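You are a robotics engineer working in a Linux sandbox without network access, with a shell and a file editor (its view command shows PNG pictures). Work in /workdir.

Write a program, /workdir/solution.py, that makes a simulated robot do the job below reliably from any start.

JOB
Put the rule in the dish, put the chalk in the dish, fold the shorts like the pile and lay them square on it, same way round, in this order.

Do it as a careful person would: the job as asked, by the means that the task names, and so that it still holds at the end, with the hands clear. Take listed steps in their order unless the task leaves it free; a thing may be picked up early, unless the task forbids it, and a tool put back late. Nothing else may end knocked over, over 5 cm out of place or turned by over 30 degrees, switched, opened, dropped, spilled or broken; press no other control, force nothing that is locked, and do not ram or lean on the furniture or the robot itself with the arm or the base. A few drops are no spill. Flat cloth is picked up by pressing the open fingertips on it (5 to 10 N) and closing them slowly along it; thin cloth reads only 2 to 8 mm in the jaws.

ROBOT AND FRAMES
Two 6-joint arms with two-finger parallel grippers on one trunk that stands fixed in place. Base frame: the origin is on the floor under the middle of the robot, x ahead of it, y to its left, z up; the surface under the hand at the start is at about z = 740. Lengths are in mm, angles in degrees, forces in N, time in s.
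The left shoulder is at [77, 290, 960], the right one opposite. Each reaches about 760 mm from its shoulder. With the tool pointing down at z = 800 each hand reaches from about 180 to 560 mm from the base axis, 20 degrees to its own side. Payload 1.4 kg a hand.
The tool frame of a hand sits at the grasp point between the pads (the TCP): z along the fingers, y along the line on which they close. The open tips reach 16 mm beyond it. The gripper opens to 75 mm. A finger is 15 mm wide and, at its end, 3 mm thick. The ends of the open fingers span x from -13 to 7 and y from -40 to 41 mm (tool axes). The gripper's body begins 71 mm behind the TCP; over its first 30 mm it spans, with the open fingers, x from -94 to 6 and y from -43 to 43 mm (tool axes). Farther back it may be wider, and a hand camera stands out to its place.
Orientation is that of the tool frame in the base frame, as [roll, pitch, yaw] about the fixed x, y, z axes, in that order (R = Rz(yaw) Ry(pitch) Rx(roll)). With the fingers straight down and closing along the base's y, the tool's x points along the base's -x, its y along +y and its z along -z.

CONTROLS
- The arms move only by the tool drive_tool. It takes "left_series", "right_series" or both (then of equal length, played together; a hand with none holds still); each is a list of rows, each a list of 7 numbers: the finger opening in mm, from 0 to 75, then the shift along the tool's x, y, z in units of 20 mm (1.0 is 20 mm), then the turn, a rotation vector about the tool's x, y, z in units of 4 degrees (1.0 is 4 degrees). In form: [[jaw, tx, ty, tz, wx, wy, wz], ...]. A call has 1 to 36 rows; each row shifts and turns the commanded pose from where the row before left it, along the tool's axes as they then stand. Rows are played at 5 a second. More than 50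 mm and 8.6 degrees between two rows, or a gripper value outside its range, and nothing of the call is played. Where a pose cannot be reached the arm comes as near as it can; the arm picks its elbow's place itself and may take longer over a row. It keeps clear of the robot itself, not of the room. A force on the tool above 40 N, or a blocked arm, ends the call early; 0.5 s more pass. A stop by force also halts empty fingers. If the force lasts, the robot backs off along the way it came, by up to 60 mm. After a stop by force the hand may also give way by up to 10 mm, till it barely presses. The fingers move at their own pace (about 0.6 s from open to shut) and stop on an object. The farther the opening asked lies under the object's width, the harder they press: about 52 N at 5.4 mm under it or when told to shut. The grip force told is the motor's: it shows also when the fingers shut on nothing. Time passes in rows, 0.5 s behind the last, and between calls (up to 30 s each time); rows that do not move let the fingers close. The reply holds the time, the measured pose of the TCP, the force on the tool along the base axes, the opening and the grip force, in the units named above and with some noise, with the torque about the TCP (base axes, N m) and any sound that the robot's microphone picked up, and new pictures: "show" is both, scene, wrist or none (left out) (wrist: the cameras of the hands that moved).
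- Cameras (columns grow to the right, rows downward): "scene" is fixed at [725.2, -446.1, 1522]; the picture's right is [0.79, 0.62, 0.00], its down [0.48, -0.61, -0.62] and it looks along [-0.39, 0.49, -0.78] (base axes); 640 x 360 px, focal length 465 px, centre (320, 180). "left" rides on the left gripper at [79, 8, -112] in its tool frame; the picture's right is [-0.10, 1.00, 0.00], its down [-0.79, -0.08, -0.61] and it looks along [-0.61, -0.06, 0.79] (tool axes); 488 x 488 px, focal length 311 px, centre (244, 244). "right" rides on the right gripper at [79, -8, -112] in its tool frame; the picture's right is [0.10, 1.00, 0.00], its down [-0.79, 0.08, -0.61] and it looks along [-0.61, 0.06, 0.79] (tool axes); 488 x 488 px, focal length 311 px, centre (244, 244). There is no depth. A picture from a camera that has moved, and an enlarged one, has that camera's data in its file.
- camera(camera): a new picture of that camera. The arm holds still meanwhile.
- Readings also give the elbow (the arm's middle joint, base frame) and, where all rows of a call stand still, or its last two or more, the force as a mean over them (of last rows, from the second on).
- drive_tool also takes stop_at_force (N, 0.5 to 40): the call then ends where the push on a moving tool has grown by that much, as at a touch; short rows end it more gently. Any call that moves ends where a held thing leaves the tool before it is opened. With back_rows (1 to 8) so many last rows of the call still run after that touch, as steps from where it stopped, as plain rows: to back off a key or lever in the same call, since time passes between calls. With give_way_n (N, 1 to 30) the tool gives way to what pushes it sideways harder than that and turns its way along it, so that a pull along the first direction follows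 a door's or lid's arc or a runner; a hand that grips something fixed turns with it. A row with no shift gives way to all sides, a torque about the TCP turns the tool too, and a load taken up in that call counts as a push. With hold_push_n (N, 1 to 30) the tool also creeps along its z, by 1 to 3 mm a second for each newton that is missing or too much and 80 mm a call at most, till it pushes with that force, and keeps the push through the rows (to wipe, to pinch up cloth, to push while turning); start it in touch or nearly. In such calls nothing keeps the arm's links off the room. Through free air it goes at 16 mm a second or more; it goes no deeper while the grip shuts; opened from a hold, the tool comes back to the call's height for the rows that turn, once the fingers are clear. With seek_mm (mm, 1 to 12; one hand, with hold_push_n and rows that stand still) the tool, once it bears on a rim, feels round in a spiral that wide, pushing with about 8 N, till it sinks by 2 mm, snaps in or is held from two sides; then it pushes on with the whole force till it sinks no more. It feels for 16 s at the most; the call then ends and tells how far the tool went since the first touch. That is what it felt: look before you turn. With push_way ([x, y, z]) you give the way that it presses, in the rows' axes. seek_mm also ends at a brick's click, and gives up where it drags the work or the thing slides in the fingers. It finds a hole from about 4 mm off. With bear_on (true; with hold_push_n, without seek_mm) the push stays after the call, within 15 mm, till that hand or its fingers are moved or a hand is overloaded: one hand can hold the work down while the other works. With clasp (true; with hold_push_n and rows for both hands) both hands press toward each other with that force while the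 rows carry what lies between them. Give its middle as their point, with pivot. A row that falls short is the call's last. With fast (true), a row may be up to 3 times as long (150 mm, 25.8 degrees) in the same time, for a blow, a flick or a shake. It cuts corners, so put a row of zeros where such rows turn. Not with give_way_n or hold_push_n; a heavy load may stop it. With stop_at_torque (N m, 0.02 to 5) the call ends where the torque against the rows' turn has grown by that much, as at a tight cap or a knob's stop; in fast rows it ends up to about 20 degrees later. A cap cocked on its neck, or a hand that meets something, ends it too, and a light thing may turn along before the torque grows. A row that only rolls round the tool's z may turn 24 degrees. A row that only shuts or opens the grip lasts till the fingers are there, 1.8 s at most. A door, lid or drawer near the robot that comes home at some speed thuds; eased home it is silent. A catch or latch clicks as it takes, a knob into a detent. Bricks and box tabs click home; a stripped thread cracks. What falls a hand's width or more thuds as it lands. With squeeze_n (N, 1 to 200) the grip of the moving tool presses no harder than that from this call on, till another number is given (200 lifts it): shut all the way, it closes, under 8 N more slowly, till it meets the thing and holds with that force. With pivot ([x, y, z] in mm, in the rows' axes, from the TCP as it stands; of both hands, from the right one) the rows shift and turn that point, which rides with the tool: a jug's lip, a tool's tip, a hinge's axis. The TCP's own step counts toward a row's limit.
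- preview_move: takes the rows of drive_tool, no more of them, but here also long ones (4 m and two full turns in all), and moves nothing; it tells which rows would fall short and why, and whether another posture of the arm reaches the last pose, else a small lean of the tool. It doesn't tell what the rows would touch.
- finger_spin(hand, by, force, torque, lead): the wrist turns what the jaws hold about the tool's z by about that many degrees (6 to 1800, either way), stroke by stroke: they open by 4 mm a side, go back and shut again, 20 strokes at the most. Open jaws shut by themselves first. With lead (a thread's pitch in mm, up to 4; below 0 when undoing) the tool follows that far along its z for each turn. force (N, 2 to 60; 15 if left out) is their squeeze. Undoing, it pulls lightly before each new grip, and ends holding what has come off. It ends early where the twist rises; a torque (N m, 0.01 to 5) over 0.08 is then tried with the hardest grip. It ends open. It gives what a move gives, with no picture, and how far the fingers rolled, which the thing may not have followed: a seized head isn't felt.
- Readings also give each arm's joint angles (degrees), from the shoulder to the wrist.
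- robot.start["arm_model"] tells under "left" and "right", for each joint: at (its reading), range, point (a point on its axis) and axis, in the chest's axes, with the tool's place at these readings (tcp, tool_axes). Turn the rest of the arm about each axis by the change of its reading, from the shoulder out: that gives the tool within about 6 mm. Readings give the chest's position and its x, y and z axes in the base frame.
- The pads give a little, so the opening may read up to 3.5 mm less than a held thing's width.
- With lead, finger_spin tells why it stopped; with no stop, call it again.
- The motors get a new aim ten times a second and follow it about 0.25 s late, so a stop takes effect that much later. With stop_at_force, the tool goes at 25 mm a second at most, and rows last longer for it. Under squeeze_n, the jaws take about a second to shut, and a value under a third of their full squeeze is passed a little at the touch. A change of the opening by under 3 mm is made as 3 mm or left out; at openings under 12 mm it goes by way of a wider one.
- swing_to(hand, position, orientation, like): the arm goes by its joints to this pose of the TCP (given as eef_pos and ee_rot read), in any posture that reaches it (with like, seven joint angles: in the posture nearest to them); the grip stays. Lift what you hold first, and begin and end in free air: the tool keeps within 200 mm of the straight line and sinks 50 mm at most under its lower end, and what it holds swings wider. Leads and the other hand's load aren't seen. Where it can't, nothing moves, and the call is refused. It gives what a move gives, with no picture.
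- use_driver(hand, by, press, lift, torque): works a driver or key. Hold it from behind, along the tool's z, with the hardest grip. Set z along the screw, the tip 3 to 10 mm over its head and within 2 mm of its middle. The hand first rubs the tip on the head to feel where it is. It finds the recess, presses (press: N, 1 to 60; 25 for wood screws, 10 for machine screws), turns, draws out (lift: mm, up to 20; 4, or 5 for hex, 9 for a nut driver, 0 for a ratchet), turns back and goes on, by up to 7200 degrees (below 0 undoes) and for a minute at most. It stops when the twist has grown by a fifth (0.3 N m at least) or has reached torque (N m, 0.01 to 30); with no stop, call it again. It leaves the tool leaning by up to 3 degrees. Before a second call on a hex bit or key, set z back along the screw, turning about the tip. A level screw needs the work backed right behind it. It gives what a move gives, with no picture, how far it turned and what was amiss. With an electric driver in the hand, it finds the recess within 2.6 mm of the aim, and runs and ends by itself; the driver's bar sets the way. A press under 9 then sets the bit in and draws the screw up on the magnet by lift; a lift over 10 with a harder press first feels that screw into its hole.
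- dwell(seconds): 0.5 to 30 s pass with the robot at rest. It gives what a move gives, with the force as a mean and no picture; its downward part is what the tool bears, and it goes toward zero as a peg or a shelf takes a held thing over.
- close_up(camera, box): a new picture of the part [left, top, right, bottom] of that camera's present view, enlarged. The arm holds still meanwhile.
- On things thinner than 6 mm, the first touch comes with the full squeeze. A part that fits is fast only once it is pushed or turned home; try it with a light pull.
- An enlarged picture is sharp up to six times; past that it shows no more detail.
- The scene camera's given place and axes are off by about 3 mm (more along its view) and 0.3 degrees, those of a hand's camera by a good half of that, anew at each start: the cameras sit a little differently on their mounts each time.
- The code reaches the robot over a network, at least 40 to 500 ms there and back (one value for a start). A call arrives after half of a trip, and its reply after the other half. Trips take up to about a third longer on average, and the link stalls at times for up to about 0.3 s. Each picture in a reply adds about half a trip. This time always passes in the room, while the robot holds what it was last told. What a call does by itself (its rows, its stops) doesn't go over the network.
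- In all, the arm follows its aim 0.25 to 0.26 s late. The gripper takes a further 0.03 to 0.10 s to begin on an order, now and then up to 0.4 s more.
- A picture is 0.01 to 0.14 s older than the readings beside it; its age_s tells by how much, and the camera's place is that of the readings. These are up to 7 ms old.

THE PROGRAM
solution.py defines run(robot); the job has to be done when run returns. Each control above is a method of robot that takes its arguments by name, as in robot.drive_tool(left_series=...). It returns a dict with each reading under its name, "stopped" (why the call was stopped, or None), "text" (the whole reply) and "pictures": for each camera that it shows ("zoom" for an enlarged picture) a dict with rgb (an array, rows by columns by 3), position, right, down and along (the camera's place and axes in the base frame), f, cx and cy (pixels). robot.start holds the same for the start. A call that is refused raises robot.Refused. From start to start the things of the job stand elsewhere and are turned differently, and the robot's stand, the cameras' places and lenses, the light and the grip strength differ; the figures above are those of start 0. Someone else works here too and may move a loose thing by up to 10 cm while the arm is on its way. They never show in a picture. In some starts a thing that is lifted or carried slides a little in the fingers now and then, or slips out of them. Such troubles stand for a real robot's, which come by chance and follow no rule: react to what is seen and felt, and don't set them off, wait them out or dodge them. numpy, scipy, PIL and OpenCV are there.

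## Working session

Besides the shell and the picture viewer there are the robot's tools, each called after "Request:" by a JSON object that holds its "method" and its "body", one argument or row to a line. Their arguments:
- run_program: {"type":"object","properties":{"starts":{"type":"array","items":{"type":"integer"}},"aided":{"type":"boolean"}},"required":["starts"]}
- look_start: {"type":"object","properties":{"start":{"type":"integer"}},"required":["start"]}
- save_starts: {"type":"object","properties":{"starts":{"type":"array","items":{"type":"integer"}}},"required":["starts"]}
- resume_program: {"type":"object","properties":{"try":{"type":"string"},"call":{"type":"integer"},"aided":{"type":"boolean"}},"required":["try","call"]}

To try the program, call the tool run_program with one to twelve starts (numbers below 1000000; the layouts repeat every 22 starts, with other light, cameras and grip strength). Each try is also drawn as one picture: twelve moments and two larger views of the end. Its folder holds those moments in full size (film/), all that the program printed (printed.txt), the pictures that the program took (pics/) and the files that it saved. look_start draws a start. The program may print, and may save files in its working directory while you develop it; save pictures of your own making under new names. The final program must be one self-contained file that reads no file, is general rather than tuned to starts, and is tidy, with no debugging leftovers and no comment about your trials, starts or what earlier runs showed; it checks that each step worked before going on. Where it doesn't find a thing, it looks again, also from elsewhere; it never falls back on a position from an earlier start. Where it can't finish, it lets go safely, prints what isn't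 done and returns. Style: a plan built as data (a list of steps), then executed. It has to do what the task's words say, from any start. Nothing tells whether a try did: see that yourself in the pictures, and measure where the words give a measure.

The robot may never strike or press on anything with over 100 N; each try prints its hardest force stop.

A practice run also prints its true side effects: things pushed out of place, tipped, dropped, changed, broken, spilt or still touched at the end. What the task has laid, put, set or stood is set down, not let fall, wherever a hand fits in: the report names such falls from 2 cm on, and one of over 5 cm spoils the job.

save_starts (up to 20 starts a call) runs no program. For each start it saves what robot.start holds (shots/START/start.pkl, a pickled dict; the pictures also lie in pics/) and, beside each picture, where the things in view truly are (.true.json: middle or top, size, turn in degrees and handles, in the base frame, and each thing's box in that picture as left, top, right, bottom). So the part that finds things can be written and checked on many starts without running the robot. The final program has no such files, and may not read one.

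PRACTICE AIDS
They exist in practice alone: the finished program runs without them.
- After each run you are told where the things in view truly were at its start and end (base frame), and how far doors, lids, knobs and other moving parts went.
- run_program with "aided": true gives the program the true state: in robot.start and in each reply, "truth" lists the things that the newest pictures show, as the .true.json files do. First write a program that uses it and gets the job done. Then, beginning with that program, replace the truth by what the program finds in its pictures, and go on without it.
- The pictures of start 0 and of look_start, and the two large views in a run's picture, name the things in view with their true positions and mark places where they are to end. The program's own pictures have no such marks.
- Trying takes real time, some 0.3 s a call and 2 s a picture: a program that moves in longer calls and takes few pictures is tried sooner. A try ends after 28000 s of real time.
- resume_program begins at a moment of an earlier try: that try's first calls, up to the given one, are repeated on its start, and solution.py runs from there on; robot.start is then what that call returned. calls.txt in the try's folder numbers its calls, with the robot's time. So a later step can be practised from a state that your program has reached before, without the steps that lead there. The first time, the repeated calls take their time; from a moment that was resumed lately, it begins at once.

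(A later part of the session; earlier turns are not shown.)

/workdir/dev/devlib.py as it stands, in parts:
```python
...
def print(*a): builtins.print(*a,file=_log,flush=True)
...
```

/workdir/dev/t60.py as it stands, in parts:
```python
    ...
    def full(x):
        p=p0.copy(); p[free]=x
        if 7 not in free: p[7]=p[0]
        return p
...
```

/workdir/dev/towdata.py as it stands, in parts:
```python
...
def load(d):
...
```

View /workdir/view/s.png

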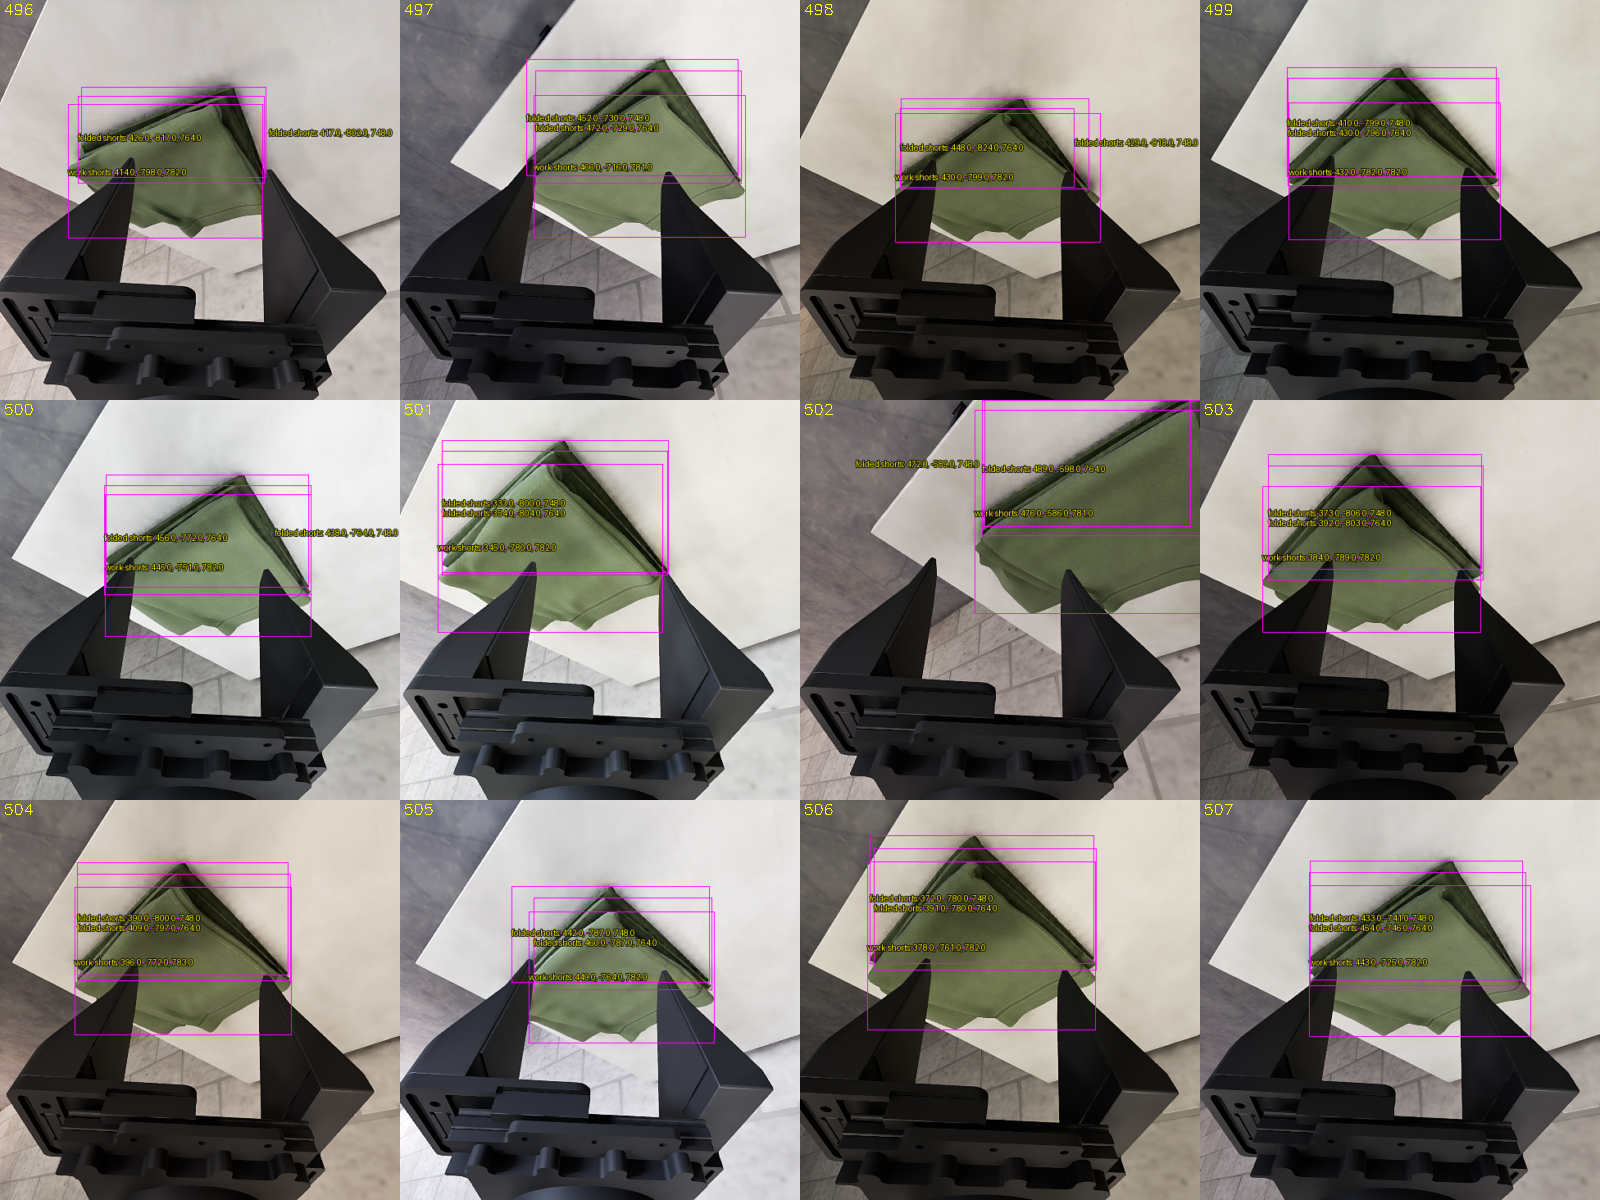

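```bash
cd /workdir && cat dev/ends.py; ls runs/075_start503/pics | tail -8; ls runs/075_start497/pics | tail -8; python3 - <<'E'
import cv2,glob,numpy as np
R=[]
for s in (497,503):
    f=sorted(glob.glob('/workdir/runs/075_start%d/pics/*_right.png'%s))[-3:]
    R.append(np.hstack([cv2.imread(x) for x in f]))
cv2.imwrite('/workdir/view/t.png',np.vstack(R))
E
```

```text
# python3 dev/ends.py width which(-1,-2,-3) run...
import sys,glob,numpy as np,cv2
T=[]; w=int(sys.argv[1]); K=[int(k) for k in sys.argv[2].split(',')]
for d in sum([sorted(glob.glob('/workdir/runs/'+(r.replace(':','_start') if ':' in r else r+'_start*'))) for r in sys.argv[3:]],[]):
  for k in K:
    im=cv2.imread(sorted(glob.glob(d+'/pics/*_right.png'))[k]); im=cv2.resize(im,(w,w),interpolation=cv2.INTER_AREA)
    cv2.putText(im,d.split('/')[-1].replace('_start',':'),(3,14),0,.5,(0,255,255),1); T.append(im)
cols=min(1600//w,len(T)); T+=[T[0]*0]*(-len(T)%cols)
cv2.imwrite('/workdir/view/s.png',np.vstack([np.hstack(T[k:k+cols]) for k in range(0,len(T),cols)]))
257_right.json
257_right.png
260_right.json
260_right.png
262_right.json
262_right.png
265_left.json
265_left.png
255_right.json
255_right.png
257_right.json
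257_right.png
259_right.json
259_right.png
262_left.json
262_left.png
```

View /workdir/view/t.png

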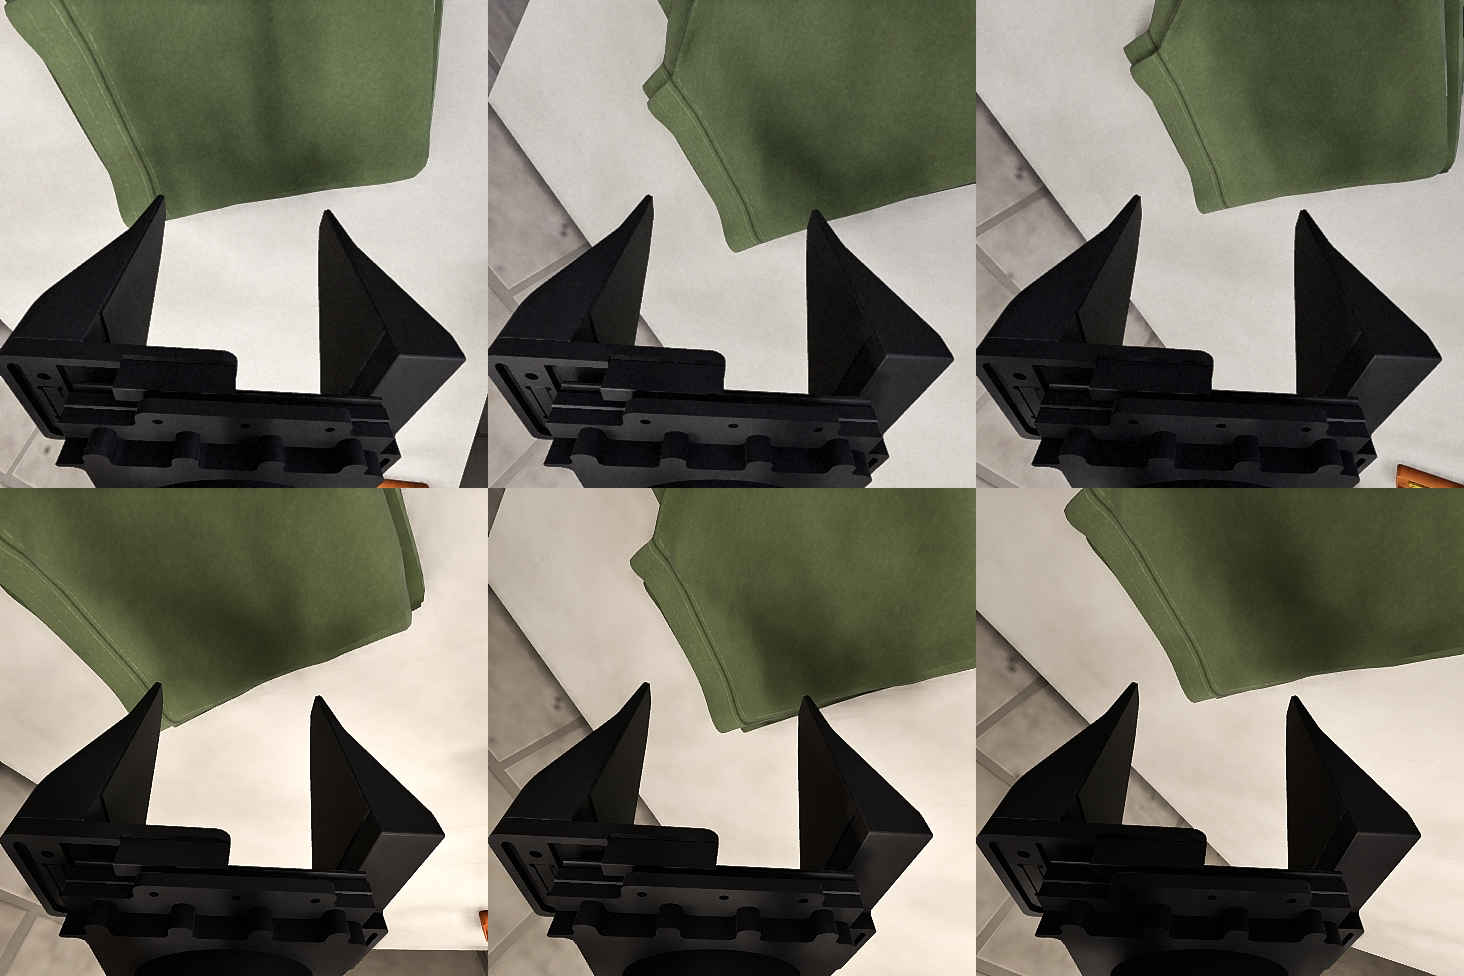

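Request:
{"method": "run_program", "body": {
  "starts": [508,509,510,511,512,513,514,515,516,517,518,519]
}}

```text
start 508: the program ran to its end; ended at 381 s after 224 calls; force stops 0; side effects: none; picture: runs/076_start508/film.png
truly, at the start (base frame, mm): rule middle [495.0, 193.0, 751.0], turned -60.0 degrees; crew dish top [293.0, 205.0, 744.0], turned -95.0 degrees; chalk middle [626.0, 181.0, 751.0], turned 99.0 degrees; work shorts middle [468.0, -260.0, 743.0], its own corners (two of the hem, then the upper outer ends) [[259.0, 77.0, 746.0], [203.0, -555.0, 746.0], [691.0, -479.0, 747.0], [725.0, -87.0, 751.0]], the middle of its top edge [709.0, -281.0, 742.0], 100% lying open; dish middle [293.0, 205.0, 754.0], turned -95.0 degrees
truly, at the end (base frame, mm): rule middle [290.0, 183.0, 755.0], turned -5.0 degrees; crew dish top [293.0, 205.0, 744.0], turned -95.0 degrees; chalk middle [295.0, 229.0, 755.0], turned -4.0 degrees; work shorts middle [454.0, -732.0, 781.0], its own corners (two of the hem, then the upper outer ends) [[544.0, -862.0, 773.0], [561.0, -891.0, 770.0], [615.0, -764.0, 775.0], [598.0, -777.0, 802.0]], the middle of its top edge [588.0, -589.0, 794.0], 31% lying open; dish middle [293.0, 205.0, 754.0], turned -95.0 degrees; folded shorts middle [474.0, -754.0, 764.0], turned -83.0 degrees; folded shorts middle [456.0, -753.0, 748.0], turned -86.0 degrees
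The job is done.

start 509: the program ran to its end; ended at 220 s after 113 calls; force stops 0; side effects: none; picture: runs/076_start509/film.png
truly, at the start (base frame, mm): rule middle [464.0, 37.0, 751.0], turned 145.0 degrees; crew dish top [281.0, 158.0, 744.0], turned -112.0 degrees; chalk middle [546.0, 201.0, 751.0], turned -170.0 degrees; work shorts middle [418.0, -310.0, 743.0], its own corners (two of the hem, then the upper outer ends) [[209.0, 27.0, 746.0], [153.0, -605.0, 746.0], [641.0, -529.0, 747.0], [675.0, -137.0, 751.0]], the middle of its top edge [659.0, -331.0, 742.0], 100% lying open; dish middle [281.0, 158.0, 754.0], turned -112.0 degrees
truly, at the end (base frame, mm): rule middle [464.0, 37.0, 751.0], turned 145.0 degrees; crew dish top [281.0, 158.0, 744.0], turned -112.0 degrees; chalk middle [546.0, 201.0, 751.0], turned -170.0 degrees; work shorts middle [418.0, -310.0, 743.0], its own corners (two of the hem, then the upper outer ends) [[209.0, 27.0, 746.0], [153.0, -605.0, 746.0], [641.0, -529.0, 747.0], [675.0, -137.0, 751.0]], the middle of its top edge [659.0, -331.0, 742.0], 100% lying open; dish middle [281.0, 158.0, 754.0], turned -112.0 degrees; folded shorts middle [414.0, -811.0, 764.0], turned -84.0 degrees; folded shorts middle [395.0, -811.0, 748.0], turned -87.0 degrees
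Stopped, because the rule does not get into the dish. Not done: put the rule in the dish; put the chalk in the dish; make room at the side of the shorts; fold the shorts lengthwise; check that fold; measure the pile; make way for the tow; fold the shorts across; check that fold; lay the shorts on the pile; check the pile; check the dish.

start 510: the program ran to its end; ended at 413 s after 255 calls; force stops 0; side effects: none; picture: runs/076_start510/film.png
truly, at the start (base frame, mm): rule middle [508.0, 259.0, 751.0], turned -159.0 degrees; crew dish top [315.0, 178.0, 744.0], turned -119.0 degrees; chalk middle [603.0, 122.0, 751.0], turned -26.0 degrees; work shorts middle [468.0, -260.0, 743.0], its own corners (two of the hem, then the upper outer ends) [[259.0, 77.0, 746.0], [203.0, -555.0, 746.0], [691.0, -479.0, 747.0], [725.0, -87.0, 751.0]], the middle of its top edge [709.0, -281.0, 742.0], 100% lying open; dish middle [315.0, 178.0, 754.0], turned -119.0 degrees
truly, at the end (base frame, mm): rule middle [305.0, 157.0, 755.0], turned 151.0 degrees; crew dish top [315.0, 178.0, 744.0], turned -119.0 degrees; chalk middle [331.0, 200.0, 755.0], turned -29.0 degrees; work shorts middle [417.0, -769.0, 782.0], its own corners (two of the hem, then the upper outer ends) [[476.0, -924.0, 773.0], [479.0, -955.0, 776.0], [566.0, -829.0, 775.0], [553.0, -837.0, 798.0]], the middle of its top edge [571.0, -645.0, 791.0], 31% lying open; dish middle [315.0, 178.0, 754.0], turned -119.0 degrees; folded shorts middle [429.0, -788.0, 764.0], turned -95.0 degrees; folded shorts middle [410.0, -781.0, 748.0], turned -98.0 degrees
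The job is done.

start 511: the program ran to its end; ended at 431 s after 236 calls; force stops 0; side effects: none; picture: runs/076_start511/film.png
truly, at the start (base frame, mm): rule middle [437.0, 162.0, 751.0], turned -77.0 degrees; crew dish top [287.0, 146.0, 744.0], turned -92.0 degrees; chalk middle [559.0, 124.0, 751.0], turned 128.0 degrees; work shorts middle [468.0, -310.0, 743.0], its own corners (two of the hem, then the upper outer ends) [[259.0, 27.0, 746.0], [203.0, -605.0, 746.0], [691.0, -529.0, 747.0], [725.0, -137.0, 751.0]], the middle of its top edge [709.0, -331.0, 742.0], 100% lying open; dish middle [287.0, 146.0, 754.0], turned -92.0 degrees
truly, at the end (base frame, mm): rule middle [283.0, 123.0, 755.0], turned -2.0 degrees; crew dish top [287.0, 146.0, 744.0], turned -92.0 degrees; chalk middle [289.0, 171.0, 755.0], turned 178.0 degrees; work shorts middle [483.0, -783.0, 782.0], its own corners (two of the hem, then the upper outer ends) [[571.0, -924.0, 773.0], [580.0, -952.0, 774.0], [634.0, -825.0, 775.0], [625.0, -827.0, 801.0]], the middle of its top edge [610.0, -639.0, 788.0], 29% lying open; dish middle [287.0, 146.0, 754.0], turned -92.0 degrees; folded shorts middle [495.0, -812.0, 764.0], turned -82.0 degrees; folded shorts middle [477.0, -812.0, 748.0], turned -84.0 degrees
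The job is done.

start 512: the program ran to its end; ended at 459 s after 246 calls; force stops 0; side effects: none; picture: runs/076_start512/film.png
truly, at the start (base frame, mm): rule middle [520.0, 220.0, 751.0], turned -138.0 degrees; crew dish top [286.0, 237.0, 744.0], turned -90.0 degrees; chalk middle [699.0, 60.0, 751.0], turned -175.0 degrees; work shorts middle [468.0, -210.0, 743.0], its own corners (two of the hem, then the upper outer ends) [[259.0, 127.0, 746.0], [203.0, -505.0, 746.0], [691.0, -429.0, 747.0], [725.0, -37.0, 751.0]], the middle of its top edge [709.0, -231.0, 742.0], 100% lying open; dish middle [286.0, 237.0, 754.0], turned -90.0 degrees
truly, at the end (base frame, mm): rule middle [290.0, 215.0, 755.0], turned -179.0 degrees; crew dish top [286.0, 237.0, 744.0], turned -90.0 degrees; chalk middle [289.0, 260.0, 755.0], turned 180.0 degrees; work shorts middle [438.0, -713.0, 782.0], its own corners (two of the hem, then the upper outer ends) [[495.0, -863.0, 773.0], [494.0, -900.0, 765.0], [582.0, -788.0, 777.0], [572.0, -778.0, 801.0]], the middle of its top edge [598.0, -597.0, 789.0], 30% lying open; dish middle [286.0, 237.0, 754.0], turned -90.0 degrees; folded shorts middle [446.0, -730.0, 764.0], turned -95.0 degrees; folded shorts middle [427.0, -723.0, 748.0], turned -98.0 degrees
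The job is done.

start 513: the program ran to its end; ended at 399 s after 250 calls; force stops 0; side effects: none; picture: runs/076_start513/film.png
truly, at the start (base frame, mm): rule middle [421.0, 63.0, 751.0], turned -83.0 degrees; chalk middle [566.0, 84.0, 751.0], turned 22.0 degrees; work shorts middle [418.0, -310.0, 743.0], its own corners (two of the hem, then the upper outer ends) [[209.0, 27.0, 746.0], [153.0, -605.0, 746.0], [641.0, -528.0, 747.0], [675.0, -137.0, 751.0]], the middle of its top edge [659.0, -331.0, 742.0], 100% lying open; dish middle [242.0, 111.0, 754.0], turned -93.0 degrees
truly, at the end (base frame, mm): rule middle [253.0, 90.0, 755.0], turned -3.0 degrees; crew dish top [242.0, 111.0, 744.0], turned -93.0 degrees; chalk middle [276.0, 141.0, 755.0], turned -2.0 degrees; work shorts middle [435.0, -796.0, 781.0], its own corners (two of the hem, then the upper outer ends) [[514.0, -955.0, 774.0], [531.0, -953.0, 779.0], [595.0, -823.0, 774.0], [589.0, -854.0, 786.0]], the middle of its top edge [574.0, -658.0, 791.0], 32% lying open; dish middle [242.0, 111.0, 754.0], turned -93.0 degrees; folded shorts middle [457.0, -823.0, 764.0], turned -87.0 degrees; folded shorts middle [438.0, -825.0, 748.0], turned -90.0 degrees
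The job is done.

start 514: the program ran to its end; ended at 486 s after 224 calls; force stops 0; side effects: none; picture: runs/076_start514/film.png
truly, at the start (base frame, mm): rule middle [501.0, 187.0, 751.0], turned -96.0 degrees; crew dish top [354.0, 227.0, 744.0], turned -69.0 degrees; chalk middle [657.0, 239.0, 751.0], turned 46.0 degrees; work shorts middle [518.0, -210.0, 743.0], its own corners (two of the hem, then the upper outer ends) [[309.0, 127.0, 746.0], [253.0, -505.0, 746.0], [741.0, -429.0, 747.0], [775.0, -37.0, 751.0]], the middle of its top edge [759.0, -231.0, 742.0], 100% lying open; dish middle [354.0, 227.0, 754.0], turned -69.0 degrees
truly, at the end (base frame, mm): rule middle [361.0, 207.0, 755.0], turned 20.0 degrees; crew dish top [354.0, 227.0, 744.0], turned -69.0 degrees; chalk middle [348.0, 250.0, 755.0], turned 21.0 degrees; work shorts middle [437.0, -735.0, 781.0], its own corners (two of the hem, then the upper outer ends) [[508.0, -877.0, 773.0], [523.0, -915.0, 766.0], [593.0, -795.0, 778.0], [576.0, -777.0, 795.0]], the middle of its top edge [580.0, -598.0, 780.0], 32% lying open; dish middle [354.0, 227.0, 754.0], turned -69.0 degrees; folded shorts middle [456.0, -749.0, 764.0], turned -89.0 degrees; folded shorts middle [437.0, -752.0, 748.0], turned -91.0 degrees
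The job is done.

start 515: the program ran to its end; ended at 412 s after 231 calls; force stops 0; side effects: none; picture: runs/076_start515/film.png
truly, at the start (base frame, mm): rule middle [462.0, 168.0, 751.0], turned -143.0 degrees; crew dish top [298.0, 225.0, 744.0], turned -97.0 degrees; chalk middle [536.0, 282.0, 751.0], turned 98.0 degrees; work shorts middle [468.0, -210.0, 743.0], its own corners (two of the hem, then the upper outer ends) [[259.0, 127.0, 746.0], [203.0, -505.0, 746.0], [691.0, -429.0, 747.0], [725.0, -37.0, 751.0]], the middle of its top edge [709.0, -231.0, 742.0], 100% lying open; dish middle [298.0, 225.0, 754.0], turned -97.0 degrees
truly, at the end (base frame, mm): rule middle [296.0, 200.0, 755.0], turned 174.0 degrees; crew dish top [298.0, 225.0, 744.0], turned -97.0 degrees; chalk middle [297.0, 248.0, 755.0], turned 172.0 degrees; work shorts middle [492.0, -722.0, 783.0], its own corners (two of the hem, then the upper outer ends) [[581.0, -863.0, 773.0], [594.0, -886.0, 772.0], [647.0, -750.0, 772.0], [635.0, -776.0, 787.0]], the middle of its top edge [620.0, -581.0, 793.0], 30% lying open; dish middle [298.0, 225.0, 754.0], turned -97.0 degrees; folded shorts middle [497.0, -740.0, 764.0], turned -84.0 degrees; folded shorts middle [479.0, -740.0, 748.0], turned -86.0 degrees
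The job is done.

start 516: the program ran to its end; ended at 427 s after 225 calls; force stops 0; side effects: none; picture: runs/076_start516/film.png
truly, at the start (base frame, mm): rule middle [484.0, 188.0, 751.0], turned -86.0 degrees; crew dish top [304.0, 177.0, 744.0], turned -68.0 degrees; chalk middle [659.0, 54.0, 751.0], turned -69.0 degrees; work shorts middle [468.0, -260.0, 743.0], its own corners (two of the hem, then the upper outer ends) [[259.0, 77.0, 746.0], [203.0, -555.0, 746.0], [691.0, -479.0, 747.0], [725.0, -87.0, 751.0]], the middle of its top edge [709.0, -281.0, 742.0], 100% lying open; dish middle [304.0, 177.0, 754.0], turned -68.0 degrees
truly, at the end (base frame, mm): rule middle [311.0, 159.0, 755.0], turned 22.0 degrees; crew dish top [304.0, 177.0, 744.0], turned -68.0 degrees; chalk middle [298.0, 202.0, 755.0], turned 22.0 degrees; work shorts middle [497.0, -760.0, 782.0], its own corners (two of the hem, then the upper outer ends) [[584.0, -909.0, 774.0], [601.0, -912.0, 778.0], [654.0, -784.0, 774.0], [652.0, -803.0, 795.0]], the middle of its top edge [625.0, -610.0, 792.0], 31% lying open; dish middle [304.0, 177.0, 754.0], turned -68.0 degrees; folded shorts middle [522.0, -780.0, 764.0], turned -82.0 degrees; folded shorts middle [504.0, -779.0, 748.0], turned -85.0 degrees
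The job is done.

start 517: the program ran to its end; ended at 461 s after 222 calls; force stops 0; side effects: none; picture: runs/076_start517/film.png
truly, at the start (base frame, mm): rule middle [431.0, 55.0, 751.0], turned -59.0 degrees; crew dish top [268.0, 128.0, 744.0], turned -81.0 degrees; chalk middle [546.0, 156.0, 751.0], turned 177.0 degrees; work shorts middle [418.0, -310.0, 743.0], its own corners (two of the hem, then the upper outer ends) [[209.0, 27.0, 746.0], [153.0, -605.0, 746.0], [641.0, -528.0, 747.0], [675.0, -137.0, 751.0]], the middle of its top edge [659.0, -331.0, 742.0], 100% lying open; dish middle [268.0, 128.0, 754.0], turned -81.0 degrees
truly, at the end (base frame, mm): rule middle [275.0, 107.0, 755.0], turned 8.0 degrees; crew dish top [268.0, 128.0, 744.0], turned -81.0 degrees; chalk middle [267.0, 155.0, 755.0], turned -172.0 degrees; work shorts middle [366.0, -792.0, 782.0], its own corners (two of the hem, then the upper outer ends) [[448.0, -925.0, 773.0], [457.0, -962.0, 772.0], [521.0, -838.0, 774.0], [513.0, -846.0, 795.0]], the middle of its top edge [507.0, -654.0, 790.0], 30% lying open; dish middle [268.0, 128.0, 754.0], turned -81.0 degrees; folded shorts middle [383.0, -818.0, 764.0], turned -83.0 degrees; folded shorts middle [365.0, -818.0, 748.0], turned -86.0 degrees
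The job is done.

start 518: the program ran to its end; ended at 435 s after 265 calls; force stops 0; side effects: none; picture: runs/076_start518/film.png
truly, at the start (base frame, mm): rule middle [494.0, 162.0, 751.0], turned -37.0 degrees; crew dish top [257.0, 96.0, 744.0], turned -90.0 degrees; chalk middle [501.0, 13.0, 751.0], turned 19.0 degrees; work shorts middle [418.0, -310.0, 743.0], its own corners (two of the hem, then the upper outer ends) [[209.0, 27.0, 746.0], [153.0, -605.0, 746.0], [641.0, -529.0, 747.0], [675.0, -137.0, 751.0]], the middle of its top edge [659.0, -331.0, 742.0], 100% lying open; dish middle [257.0, 96.0, 754.0], turned -90.0 degrees
truly, at the end (base frame, mm): rule middle [274.0, 73.0, 755.0], turned 0.0 degrees; crew dish top [257.0, 96.0, 744.0], turned -90.0 degrees; chalk middle [275.0, 122.0, 755.0], turned 1.0 degrees; work shorts middle [421.0, -792.0, 782.0], its own corners (two of the hem, then the upper outer ends) [[456.0, -968.0, 770.0], [473.0, -977.0, 784.0], [549.0, -874.0, 775.0], [538.0, -891.0, 793.0]], the middle of its top edge [589.0, -705.0, 792.0], 30% lying open; dish middle [257.0, 96.0, 754.0], turned -90.0 degrees; folded shorts middle [425.0, -818.0, 764.0], turned -108.0 degrees; folded shorts middle [417.0, -802.0, 748.0], turned -110.0 degrees
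The job is done.

start 519: the program ran to its end; ended at 424 s after 243 calls; force stops 0; side effects: none; picture: runs/076_start519/film.png
truly, at the start (base frame, mm): rule middle [511.0, 176.0, 751.0], turned -79.0 degrees; crew dish top [379.0, 224.0, 744.0], turned -97.0 degrees; chalk middle [648.0, 224.0, 751.0], turned 158.0 degrees; work shorts middle [518.0, -210.0, 743.0], its own corners (two of the hem, then the upper outer ends) [[309.0, 127.0, 746.0], [253.0, -505.0, 746.0], [741.0, -429.0, 747.0], [775.0, -37.0, 751.0]], the middle of its top edge [759.0, -231.0, 742.0], 100% lying open; dish middle [379.0, 224.0, 754.0], turned -97.0 degrees
truly, at the end (base frame, mm): rule middle [377.0, 202.0, 752.0], turned -7.0 degrees; crew dish top [379.0, 224.0, 744.0], turned -97.0 degrees; chalk middle [386.0, 247.0, 755.0], turned 173.0 degrees; work shorts middle [461.0, -714.0, 781.0], its own corners (two of the hem, then the upper outer ends) [[523.0, -869.0, 773.0], [541.0, -897.0, 765.0], [617.0, -767.0, 777.0], [604.0, -743.0, 793.0]], the middle of its top edge [600.0, -570.0, 778.0], 32% lying open; dish middle [379.0, 224.0, 754.0], turned -97.0 degrees; folded shorts middle [471.0, -730.0, 764.0], turned -91.0 degrees; folded shorts middle [451.0, -730.0, 748.0], turned -93.0 degrees
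The job is done.
```

```bash
cd /workdir && sed -n 45,80p runs/076_start509/calls.txt | cut -c1-260; ls runs/076_start509/pics | grep png | tr '\n' ' '; python3 - <<'E'
import cv2,glob,numpy as np
f=sorted(glob.glob('/workdir/runs/076_start509/pics/*_left.png'))[-18:-12]
T=[]
for x in f:
    im=cv2.imread(x); cv2.putText(im,x.split('/')[-1],(3,14),0,.5,(0,255,255),1); T.append(im)
cv2.imwrite('/workdir/view/t.png',np.vstack([np.hstack(T[:3]),np.hstack(T[3:])]))
E
```

```text
45 85.8 s camera
46 88.9 s drive_tool
47 89.1 s camera
48 93.9 s drive_tool
49 98.3 s drive_tool
50 98.6 s camera
51 101.7 s drive_tool
52 103.5 s drive_tool
53 103.8 s camera
54 105.7 s drive_tool
55 108.4 s drive_tool
56 111.1 s drive_tool
57 111.5 s camera
58 114.3 s drive_tool
59 114.6 s camera
60 118.5 s drive_tool
61 120.3 s drive_tool
62 120.6 s camera
63 122.4 s drive_tool
64 124.8 s drive_tool
65 128.2 s drive_tool
66 128.5 s camera
67 132.1 s drive_tool
68 133.9 s drive_tool
69 134.2 s camera
70 136.0 s drive_tool
71 138.8 s drive_tool
72 142.0 s drive_tool
73 142.3 s camera
74 145.7 s drive_tool
75 147.6 s drive_tool
76 147.9 s camera
77 149.7 s drive_tool
78 152.3 s drive_tool
79 155.7 s drive_tool
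80 156.0 s camera
000_left.png 000_right.png 000_scene.png 002_scene.png 003_left.png 004_right.png 006_left.png 009_left.png 012_left.png 014_left.png 017_left.png 019_left.png 022_left.png 024_left.png 028_right.png 031_right.png 033_right.png 036_right.png 038_right.png 041_right.png 044_right.png 046_right.png 050_left.png 053_left.png 057_right.png 059_right.png 063_left.png 067_left.png 072_left.png 075_left.png 079_left.png 084_left.png 087_left.png 092_left.png 096_left.png 101_left.png 104_left.png 109_left.png 112_left.png 117_left.png 121_left.png 126_left.png 129_left.png 134_left.png 137_left.png 
```

View /workdir/view/t.png

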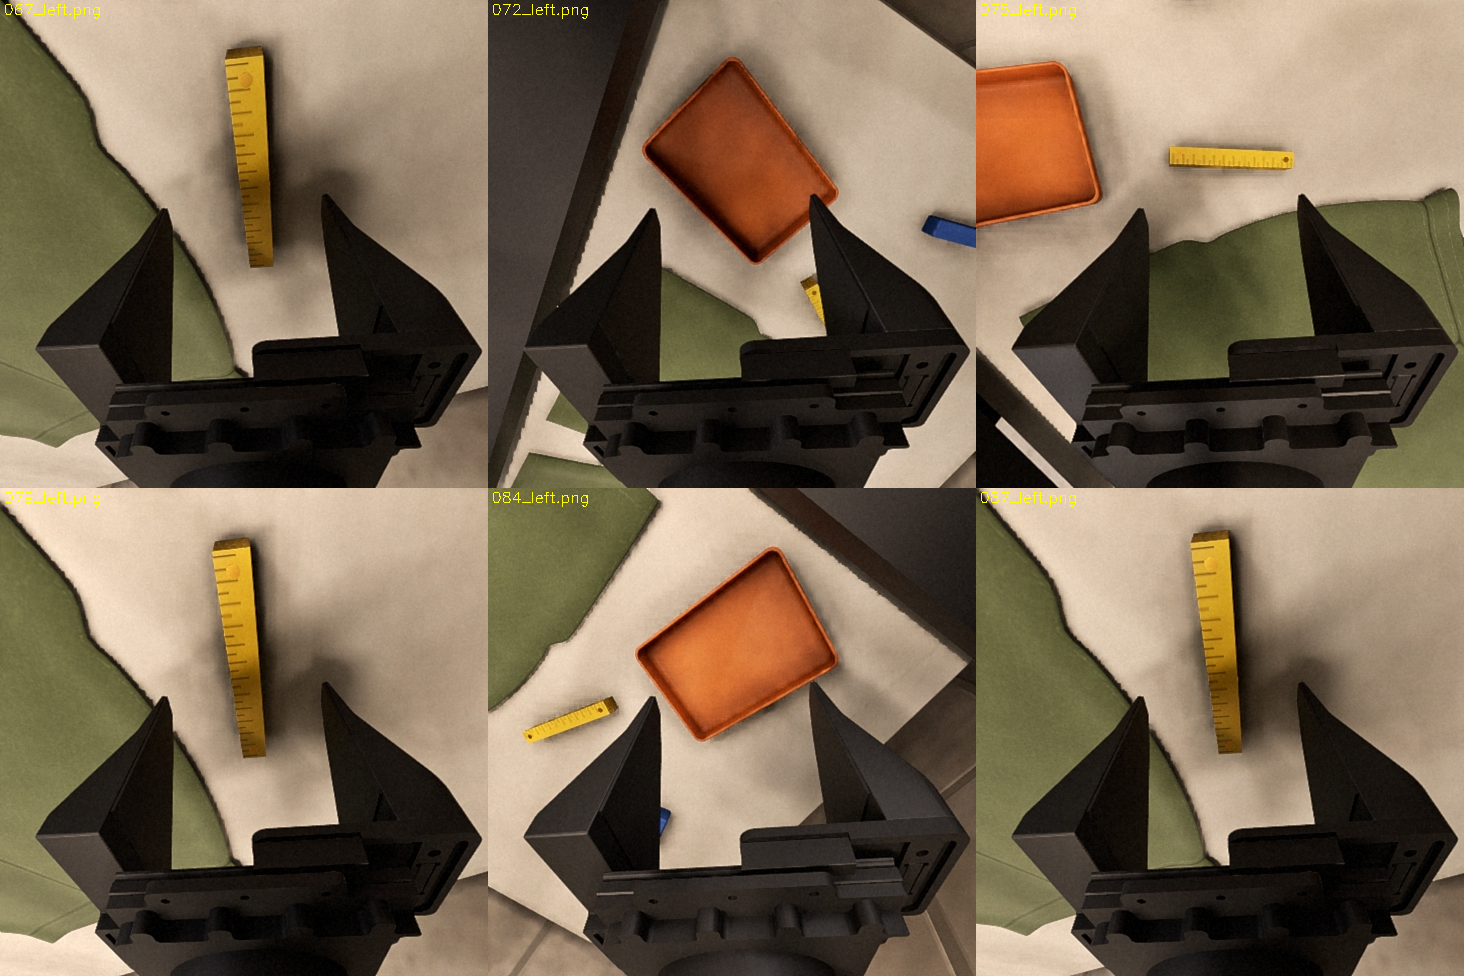

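```bash
cd /workdir && cat dev/off.py | head -40; python3 - <<'E'
import cv2,glob,numpy as np
for x in sorted(glob.glob('/workdir/runs/076_start509/pics/*.png'))[:36]:
    rgb=cv2.imread(x)[...,::-1].astype(np.float32)
    image=cv2.GaussianBlur(rgb,(0,0),.9); pale=image.min(-1)
    white=np.median(image[pale>=np.percentile(pale,94)],axis=0)
    out=[]
    for w in (white,np.full(3,210,np.float32)):
        h,s,v=cv2.split(cv2.cvtColor(image/w,cv2.COLOR_RGB2HSV))
        m=(h>33)&(h<62)&(s>.6)&(v>.4)
        out.append((int(m.sum()),np.percentile(h[m],[10,50,90]).round().tolist() if m.sum()>20 else None))
    print(x.split('/')[-1],white.round(),round(white.min()/white.max(),3),out)
E
```

```text
import pickle,glob,sys,time,os
exec(''.join(open(f).read() for f in sorted(glob.glob('/workdir/src/*.py'))))
np.set_printoptions(precision=1,suppress=True,linewidth=200)
OUT=gaussian_filter1d(np.load('/workdir/dev/outline.npy').astype(float),1.5,axis=0,mode='wrap')
_t=np.roll(OUT,-3,0)-np.roll(OUT,3,0); _t/=norm(_t)[:,None]; ON=np.c_[_t[:,1],-_t[:,0]]; ON*=np.sign((ON*(OUT-OUT.mean(0))).sum())
def spheres(arm,q):
    tip,R=arm.forward(q); P=[]
    m=START['arm_model'][arm.side]; pts=np.array(m['point'])[[0,1,3,4,5,6]]+[0,0,960]
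    for i in (1,2,3):
        T,t,_=chain(arm.screws[:i+1],(q-arm.home_joints)[:i+1]); P.append(T@pts[i]+t)
    w=tip+R@arm.wrist; p=tip-16*R[:,2]
    seg=lambda a,b,n:a+(b-a)*np.linspace(0,1,n)[:,None]
    T=lambda x:p+np.array(x,float)@R.T
    parts=[(seg(P[0],P[1],7),60),(seg(P[1],P[2],7),55),(seg(P[2],w,3),70),(T([[-44,0,-130]]),55),(T([[-66,0,-90],[-22,0,-90]]),48),(T([[82,0,-120]]),35),(T([[35,0,-125]]),20),(T([[0,0,0],[-10,0,-40]]),22)]
    return np.vstack([a for a,_ in parts]),np.concatenate([[r]*len(a) for a,r in parts])
def gap(arms,ql,qr):
    (a,ra),(b,rb)=spheres(arms['left'],ql),spheres(arms['right'],qr)
    return (norm(a[:,None]-b[None])-ra[:,None]-rb[None]).min()
START=pickle.load(open('/workdir/shots/0/start.pkl','rb'))
def camera_of(side,tip,R):
    s=1 if side=='left' else -1
    pos=tip+R@np.array([79,8*s,-128.]); ax=R@np.array([[-.1*s,1,0],[-.79,-.08*s,-.61],[-.61,-.06*s,.79]]).T
    return pos,ax
def visible(side,tip,R,P):
    pos,ax=camera_of(side,tip,R); c=(P-pos)@ax; uv=244+311*c[:,:2]/np.maximum(c[:,2:],1)
    ok=(c[:,2]>10)&(uv[:,0]>8)&(uv[:,0]<480)&(uv[:,1]>8)&((uv[:,1]<195)|((abs(uv[:,0]-244)<60)&(uv[:,1]<335))|((abs(uv[:,0]-244)>100)&(uv[:,1]<195+(abs(uv[:,0]-244)-100)*1.1)))
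    return ok,pos
000_left.png [209. 188. 164.] 0.788 [(951, [44.0, 48.0, 50.0]), (1052, [39.0, 42.0, 44.0])]
000_right.png [227. 220. 210.] 0.925 [(2024, [41.0, 44.0, 50.0]), (2176, [39.0, 41.0, 48.0])]
000_scene.png [211. 203. 191.] 0.903 [(281, [42.0, 47.0, 49.0]), (300, [40.0, 44.0, 47.0])]
002_scene.png [218. 209. 197.] 0.905 [(267, [44.0, 49.0, 51.0]), (287, [42.0, 46.0, 48.0])]
003_left.png [214. 193. 170.] 0.795 [(812, [44.0, 50.0, 51.0]), (887, [38.0, 44.0, 45.0])]
004_right.png [221. 215. 208.] 0.939 [(0, None), (0, None)]
006_left.png [209. 189. 168.] 0.804 [(0, None), (0, None)]
009_left.png [214. 193. 171.] 0.799 [(766, [42.0, 49.0, 51.0]), (854, [37.0, 43.0, 45.0])]
012_left.png [220. 199. 175.] 0.796 [(12, None), (17, None)]
014_left.png [218. 197. 173.] 0.796 [(1693, [42.0, 50.0, 51.0]), (1835, [37.0, 44.0, 45.0])]
017_left.png [208. 186. 163.] 0.786 [(3411, [45.0, 49.0, 52.0]), (3647, [40.0, 43.0, 45.0])]
019_left.png [220. 199. 176.] 0.797 [(3081, [40.0, 49.0, 52.0]), (3610, [36.0, 42.0, 45.0])]
022_left.png [207. 187. 165.] 0.796 [(372, [43.0, 50.0, 52.0]), (555, [38.0, 43.0, 45.0])]
024_left.png [211. 191. 169.] 0.8 [(825, [41.0, 50.0, 51.0]), (877, [36.0, 44.0, 45.0])]
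028_right.png [217. 209. 197.] 0.908 [(1326, [41.0, 42.0, 50.0]), (1395, [39.0, 41.0, 47.0])]
031_right.png [220. 212. 201.] 0.913 [(540, [42.0, 46.0, 52.0]), (561, [40.0, 45.0, 49.0])]
033_right.png [205. 197. 187.] 0.915 [(572, [41.0, 42.0, 51.0]), (586, [39.0, 41.0, 49.0])]
036_right.png [200. 192. 180.] 0.9 [(1461, [41.0, 43.0, 50.0]), (1475, [39.0, 42.0, 48.0])]
038_right.png [224. 216. 205.] 0.919 [(0, None), (0, None)]
041_right.png [214. 205. 193.] 0.904 [(391, [42.0, 46.0, 51.0]), (413, [40.0, 44.0, 48.0])]
044_right.png [210. 203. 194.] 0.923 [(0, None), (0, None)]
046_right.png [199. 192. 183.] 0.919 [(0, None), (0, None)]
050_left.png [214. 192. 167.] 0.781 [(1406, [42.0, 48.0, 51.0]), (1470, [37.0, 42.0, 45.0])]
053_left.png [227. 205. 180.] 0.794 [(1576, [42.0, 50.0, 51.0]), (1658, [38.0, 44.0, 45.0])]
057_right.png [213. 207. 201.] 0.942 [(0, None), (0, None)]
059_right.png [219. 212. 202.] 0.922 [(0, None), (0, None)]
063_left.png [224. 202. 178.] 0.796 [(1070, [47.0, 51.0, 52.0]), (1242, [40.0, 45.0, 46.0])]
067_left.png [219. 198. 175.] 0.798 [(6444, [41.0, 45.0, 48.0]), (6701, [37.0, 40.0, 43.0])]
072_left.png [207. 186. 164.] 0.794 [(411, [40.0, 50.0, 51.0]), (457, [36.0, 43.0, 45.0])]
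075_left.png [230. 207. 182.] 0.791 [(2174, [46.0, 50.0, 52.0]), (2382, [40.0, 44.0, 45.0])]
079_left.png [242. 219. 193.] 0.798 [(6281, [41.0, 45.0, 49.0]), (6812, [37.0, 40.0, 43.0])]
084_left.png [230. 207. 183.] 0.796 [(1255, [46.0, 51.0, 52.0]), (1424, [40.0, 45.0, 45.0])]
087_left.png [228. 206. 182.] 0.798 [(6515, [41.0, 46.0, 49.0]), (6920, [37.0, 41.0, 43.0])]
092_left.png [226. 204. 180.] 0.796 [(1261, [45.0, 51.0, 52.0]), (1429, [39.0, 44.0, 45.0])]
096_left.png [217. 196. 173.] 0.797 [(6394, [41.0, 46.0, 49.0]), (6664, [37.0, 41.0, 43.0])]
101_left.png [196. 177. 156.] 0.794 [(1264, [46.0, 51.0, 51.0]), (1391, [40.0, 44.0, 45.0])]
```

```bash
cd /workdir && cat > dev/t96.py <<'E'
import cv2,glob,numpy as np,pickle,os,sys
from multiprocessing import Pool
cv2.setNumThreads(1)
def one(x):
    rgb=cv2.imread(x)[...,::-1].astype(np.float32)
    image=cv2.GaussianBlur(rgb,(0,0),.9); pale=image.min(-1)
    return x,np.median(image[pale>=np.percentile(pale,94)],axis=0)
D=[d for d in sorted(glob.glob('runs/0[5-7]*_start*')) if len(glob.glob(d+'/pics/*.png'))>40]
F=sum([sorted(glob.glob(d+'/pics/*.png')) for d in D],[]); print(len(D),len(F))
with Pool(os.cpu_count()) as p: R=p.map(one,F,50)
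pickle.dump(R,open('/tmp/whites.pkl','wb'))
E
nproc; time python3 dev/t96.py; python3 - <<'E'
import pickle,numpy as np,collections
R=pickle.load(open('/tmp/whites.pkl','rb')); G=collections.defaultdict(list)
for x,w in R: G[x.split('/')[1],x.split('_')[-1][:-4]].append((x,w))
ratios=[];first=[];dev=[];lev=[]
for k,L in G.items():
    W=np.array([w for _,w in L]); C=W/W.mean(1,keepdims=True); m=np.median(C,0)
    ratios.append((round(float(m.min()/m.max()),3),k,m.round(2).tolist())); first.append((float(np.abs(C[0]-m).max()),k,L[0][0]))
    dev+=[(float(np.abs(c-m).max()),x,w.round().tolist()) for c,(x,w) in zip(C,L)]; lev+=[(float(w.mean()),x) for x,w in L]
for r in sorted(ratios)[:14]: print(r)
print('ratio pct',np.percentile([r[0] for r in ratios],[1,5,25,50,75]))
print('first',sorted(first)[-6:])
print('dev pct',np.percentile([d[0] for d in dev],[50,90,99,99.5,99.9]))
for d in sorted(dev)[::-1][:120:6]: print(d)
print('level',np.percentile([l[0] for l in lev],[0,.1,1,5,50,95,100]))
E
```

```text
2
169 14341
(0.796, ('076_start509', 'left'), [1.1100000143051147, 1.0, 0.8899999856948853])
(0.814, ('050_start9', 'scene'), [0.8899999856948853, 1.0099999904632568, 1.100000023841858])
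(0.814, ('054_start9', 'scene'), [0.8899999856948853, 1.0099999904632568, 1.100000023841858])
(0.814, ('056_start9', 'scene'), [0.8899999856948853, 1.0099999904632568, 1.100000023841858])
(0.816, ('073_start489', 'right'), [1.0800000429153442, 1.0399999618530273, 0.8799999952316284])
(0.818, ('050_start9', 'zoom'), [0.8999999761581421, 1.0099999904632568, 1.090000033378601])
(0.818, ('054_start9', 'zoom'), [0.8999999761581421, 1.0099999904632568, 1.090000033378601])
(0.818, ('056_start9', 'zoom'), [0.8999999761581421, 1.0099999904632568, 1.090000033378601])
(0.824, ('073_start484', 'right'), [1.100000023841858, 1.0, 0.8999999761581421])
(0.83, ('057_start199', 'scene'), [1.100000023841858, 0.9800000190734863, 0.9200000166893005])
(0.831, ('057_start199', 'zoom'), [1.100000023841858, 0.9800000190734863, 0.9200000166893005])
(0.834, ('055_start62', 'zoom'), [1.090000033378601, 1.0, 0.9100000262260437])
(0.836, ('055_start62', 'scene'), [1.090000033378601, 1.0, 0.9100000262260437])
(0.837, ('073_start490', 'left'), [1.0800000429153442, 1.0099999904632568, 0.9100000262260437])
ratio pct [0.818 0.876 0.925 0.952 0.975]
first [(0.021598458290100098, ('067_start455', 'left'), 'runs/067_start455/pics/000_left.png'), (0.02325296401977539, ('054_start21', 'scene'), 'runs/054_start21/pics/000_scene.png'), (0.02412402629852295, ('050_start21', 'scene'), 'runs/050_start21/pics/000_scene.png'), (0.024718284606933594, ('073_start490', 'left'), 'runs/073_start490/pics/000_left.png'), (0.02532672882080078, ('055_start47', 'scene'), 'runs/055_start47/pics/000_scene.png'), (0.025805234909057617, ('070_start411', 'right'), 'runs/070_start411/pics/000_right.png')]
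dev pct [0.00247002 0.01003569 0.02740057 0.03312199 0.04199401]
(0.05800747871398926, 'runs/073_start484/pics/032_right.png', [254.0, 252.0, 229.0])
(0.04432940483093262, 'runs/076_start512/pics/038_right.png', [255.0, 255.0, 255.0])
(0.04255640506744385, 'runs/067_start455/pics/067_left.png', [255.0, 255.0, 255.0])
(0.04151952266693115, 'runs/076_start514/pics/257_right.png', [255.0, 255.0, 255.0])
(0.04030889272689819, 'runs/050_start0/pics/306_right.png', [255.0, 255.0, 255.0])
(0.039549827575683594, 'runs/054_start40/pics/181_scene.png', [226.0, 226.0, 231.0])
(0.039005398750305176, 'runs/050_start40/pics/181_scene.png', [227.0, 227.0, 231.0])
(0.037933528423309326, 'runs/057_start206/pics/241_left.png', [255.0, 255.0, 255.0])
(0.03666043281555176, 'runs/054_start39/pics/126_right.png', [254.0, 254.0, 254.0])
(0.03537464141845703, 'runs/062_start351/pics/185_right.png', [254.0, 254.0, 254.0])
(0.03443646430969238, 'runs/055_start61/pics/196_right.png', [255.0, 248.0, 235.0])
(0.033873558044433594, 'runs/057_start206/pics/088_left.png', [255.0, 255.0, 253.0])
(0.03310239315032959, 'runs/066_start397/pics/097_left.png', [255.0, 255.0, 253.0])
(0.03229522705078125, 'runs/062_start362/pics/006_left.png', [213.0, 208.0, 203.0])
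(0.03198814392089844, 'runs/070_start411/pics/147_left.png', [231.0, 236.0, 244.0])
(0.031716108322143555, 'runs/055_start45/pics/162_left.png', [255.0, 254.0, 254.0])
(0.030727028846740723, 'runs/056_start17/pics/050_left.png', [183.0, 171.0, 158.0])
(0.030304372310638428, 'runs/054_start40/pics/179_left.png', [219.0, 211.0, 211.0])
(0.029790818691253662, 'runs/055_start45/pics/263_left.png', [255.0, 255.0, 254.0])
(0.02914506196975708, 'runs/054_start21/pics/006_left.png', [220.0, 217.0, 215.0])
level [138.31614685 150.22050629 168.42038269 180.92687988 215.54573059
 250.19038391 254.97029114]
real	2m18.327s
user	3m47.278s
sys	0m24.036s
```

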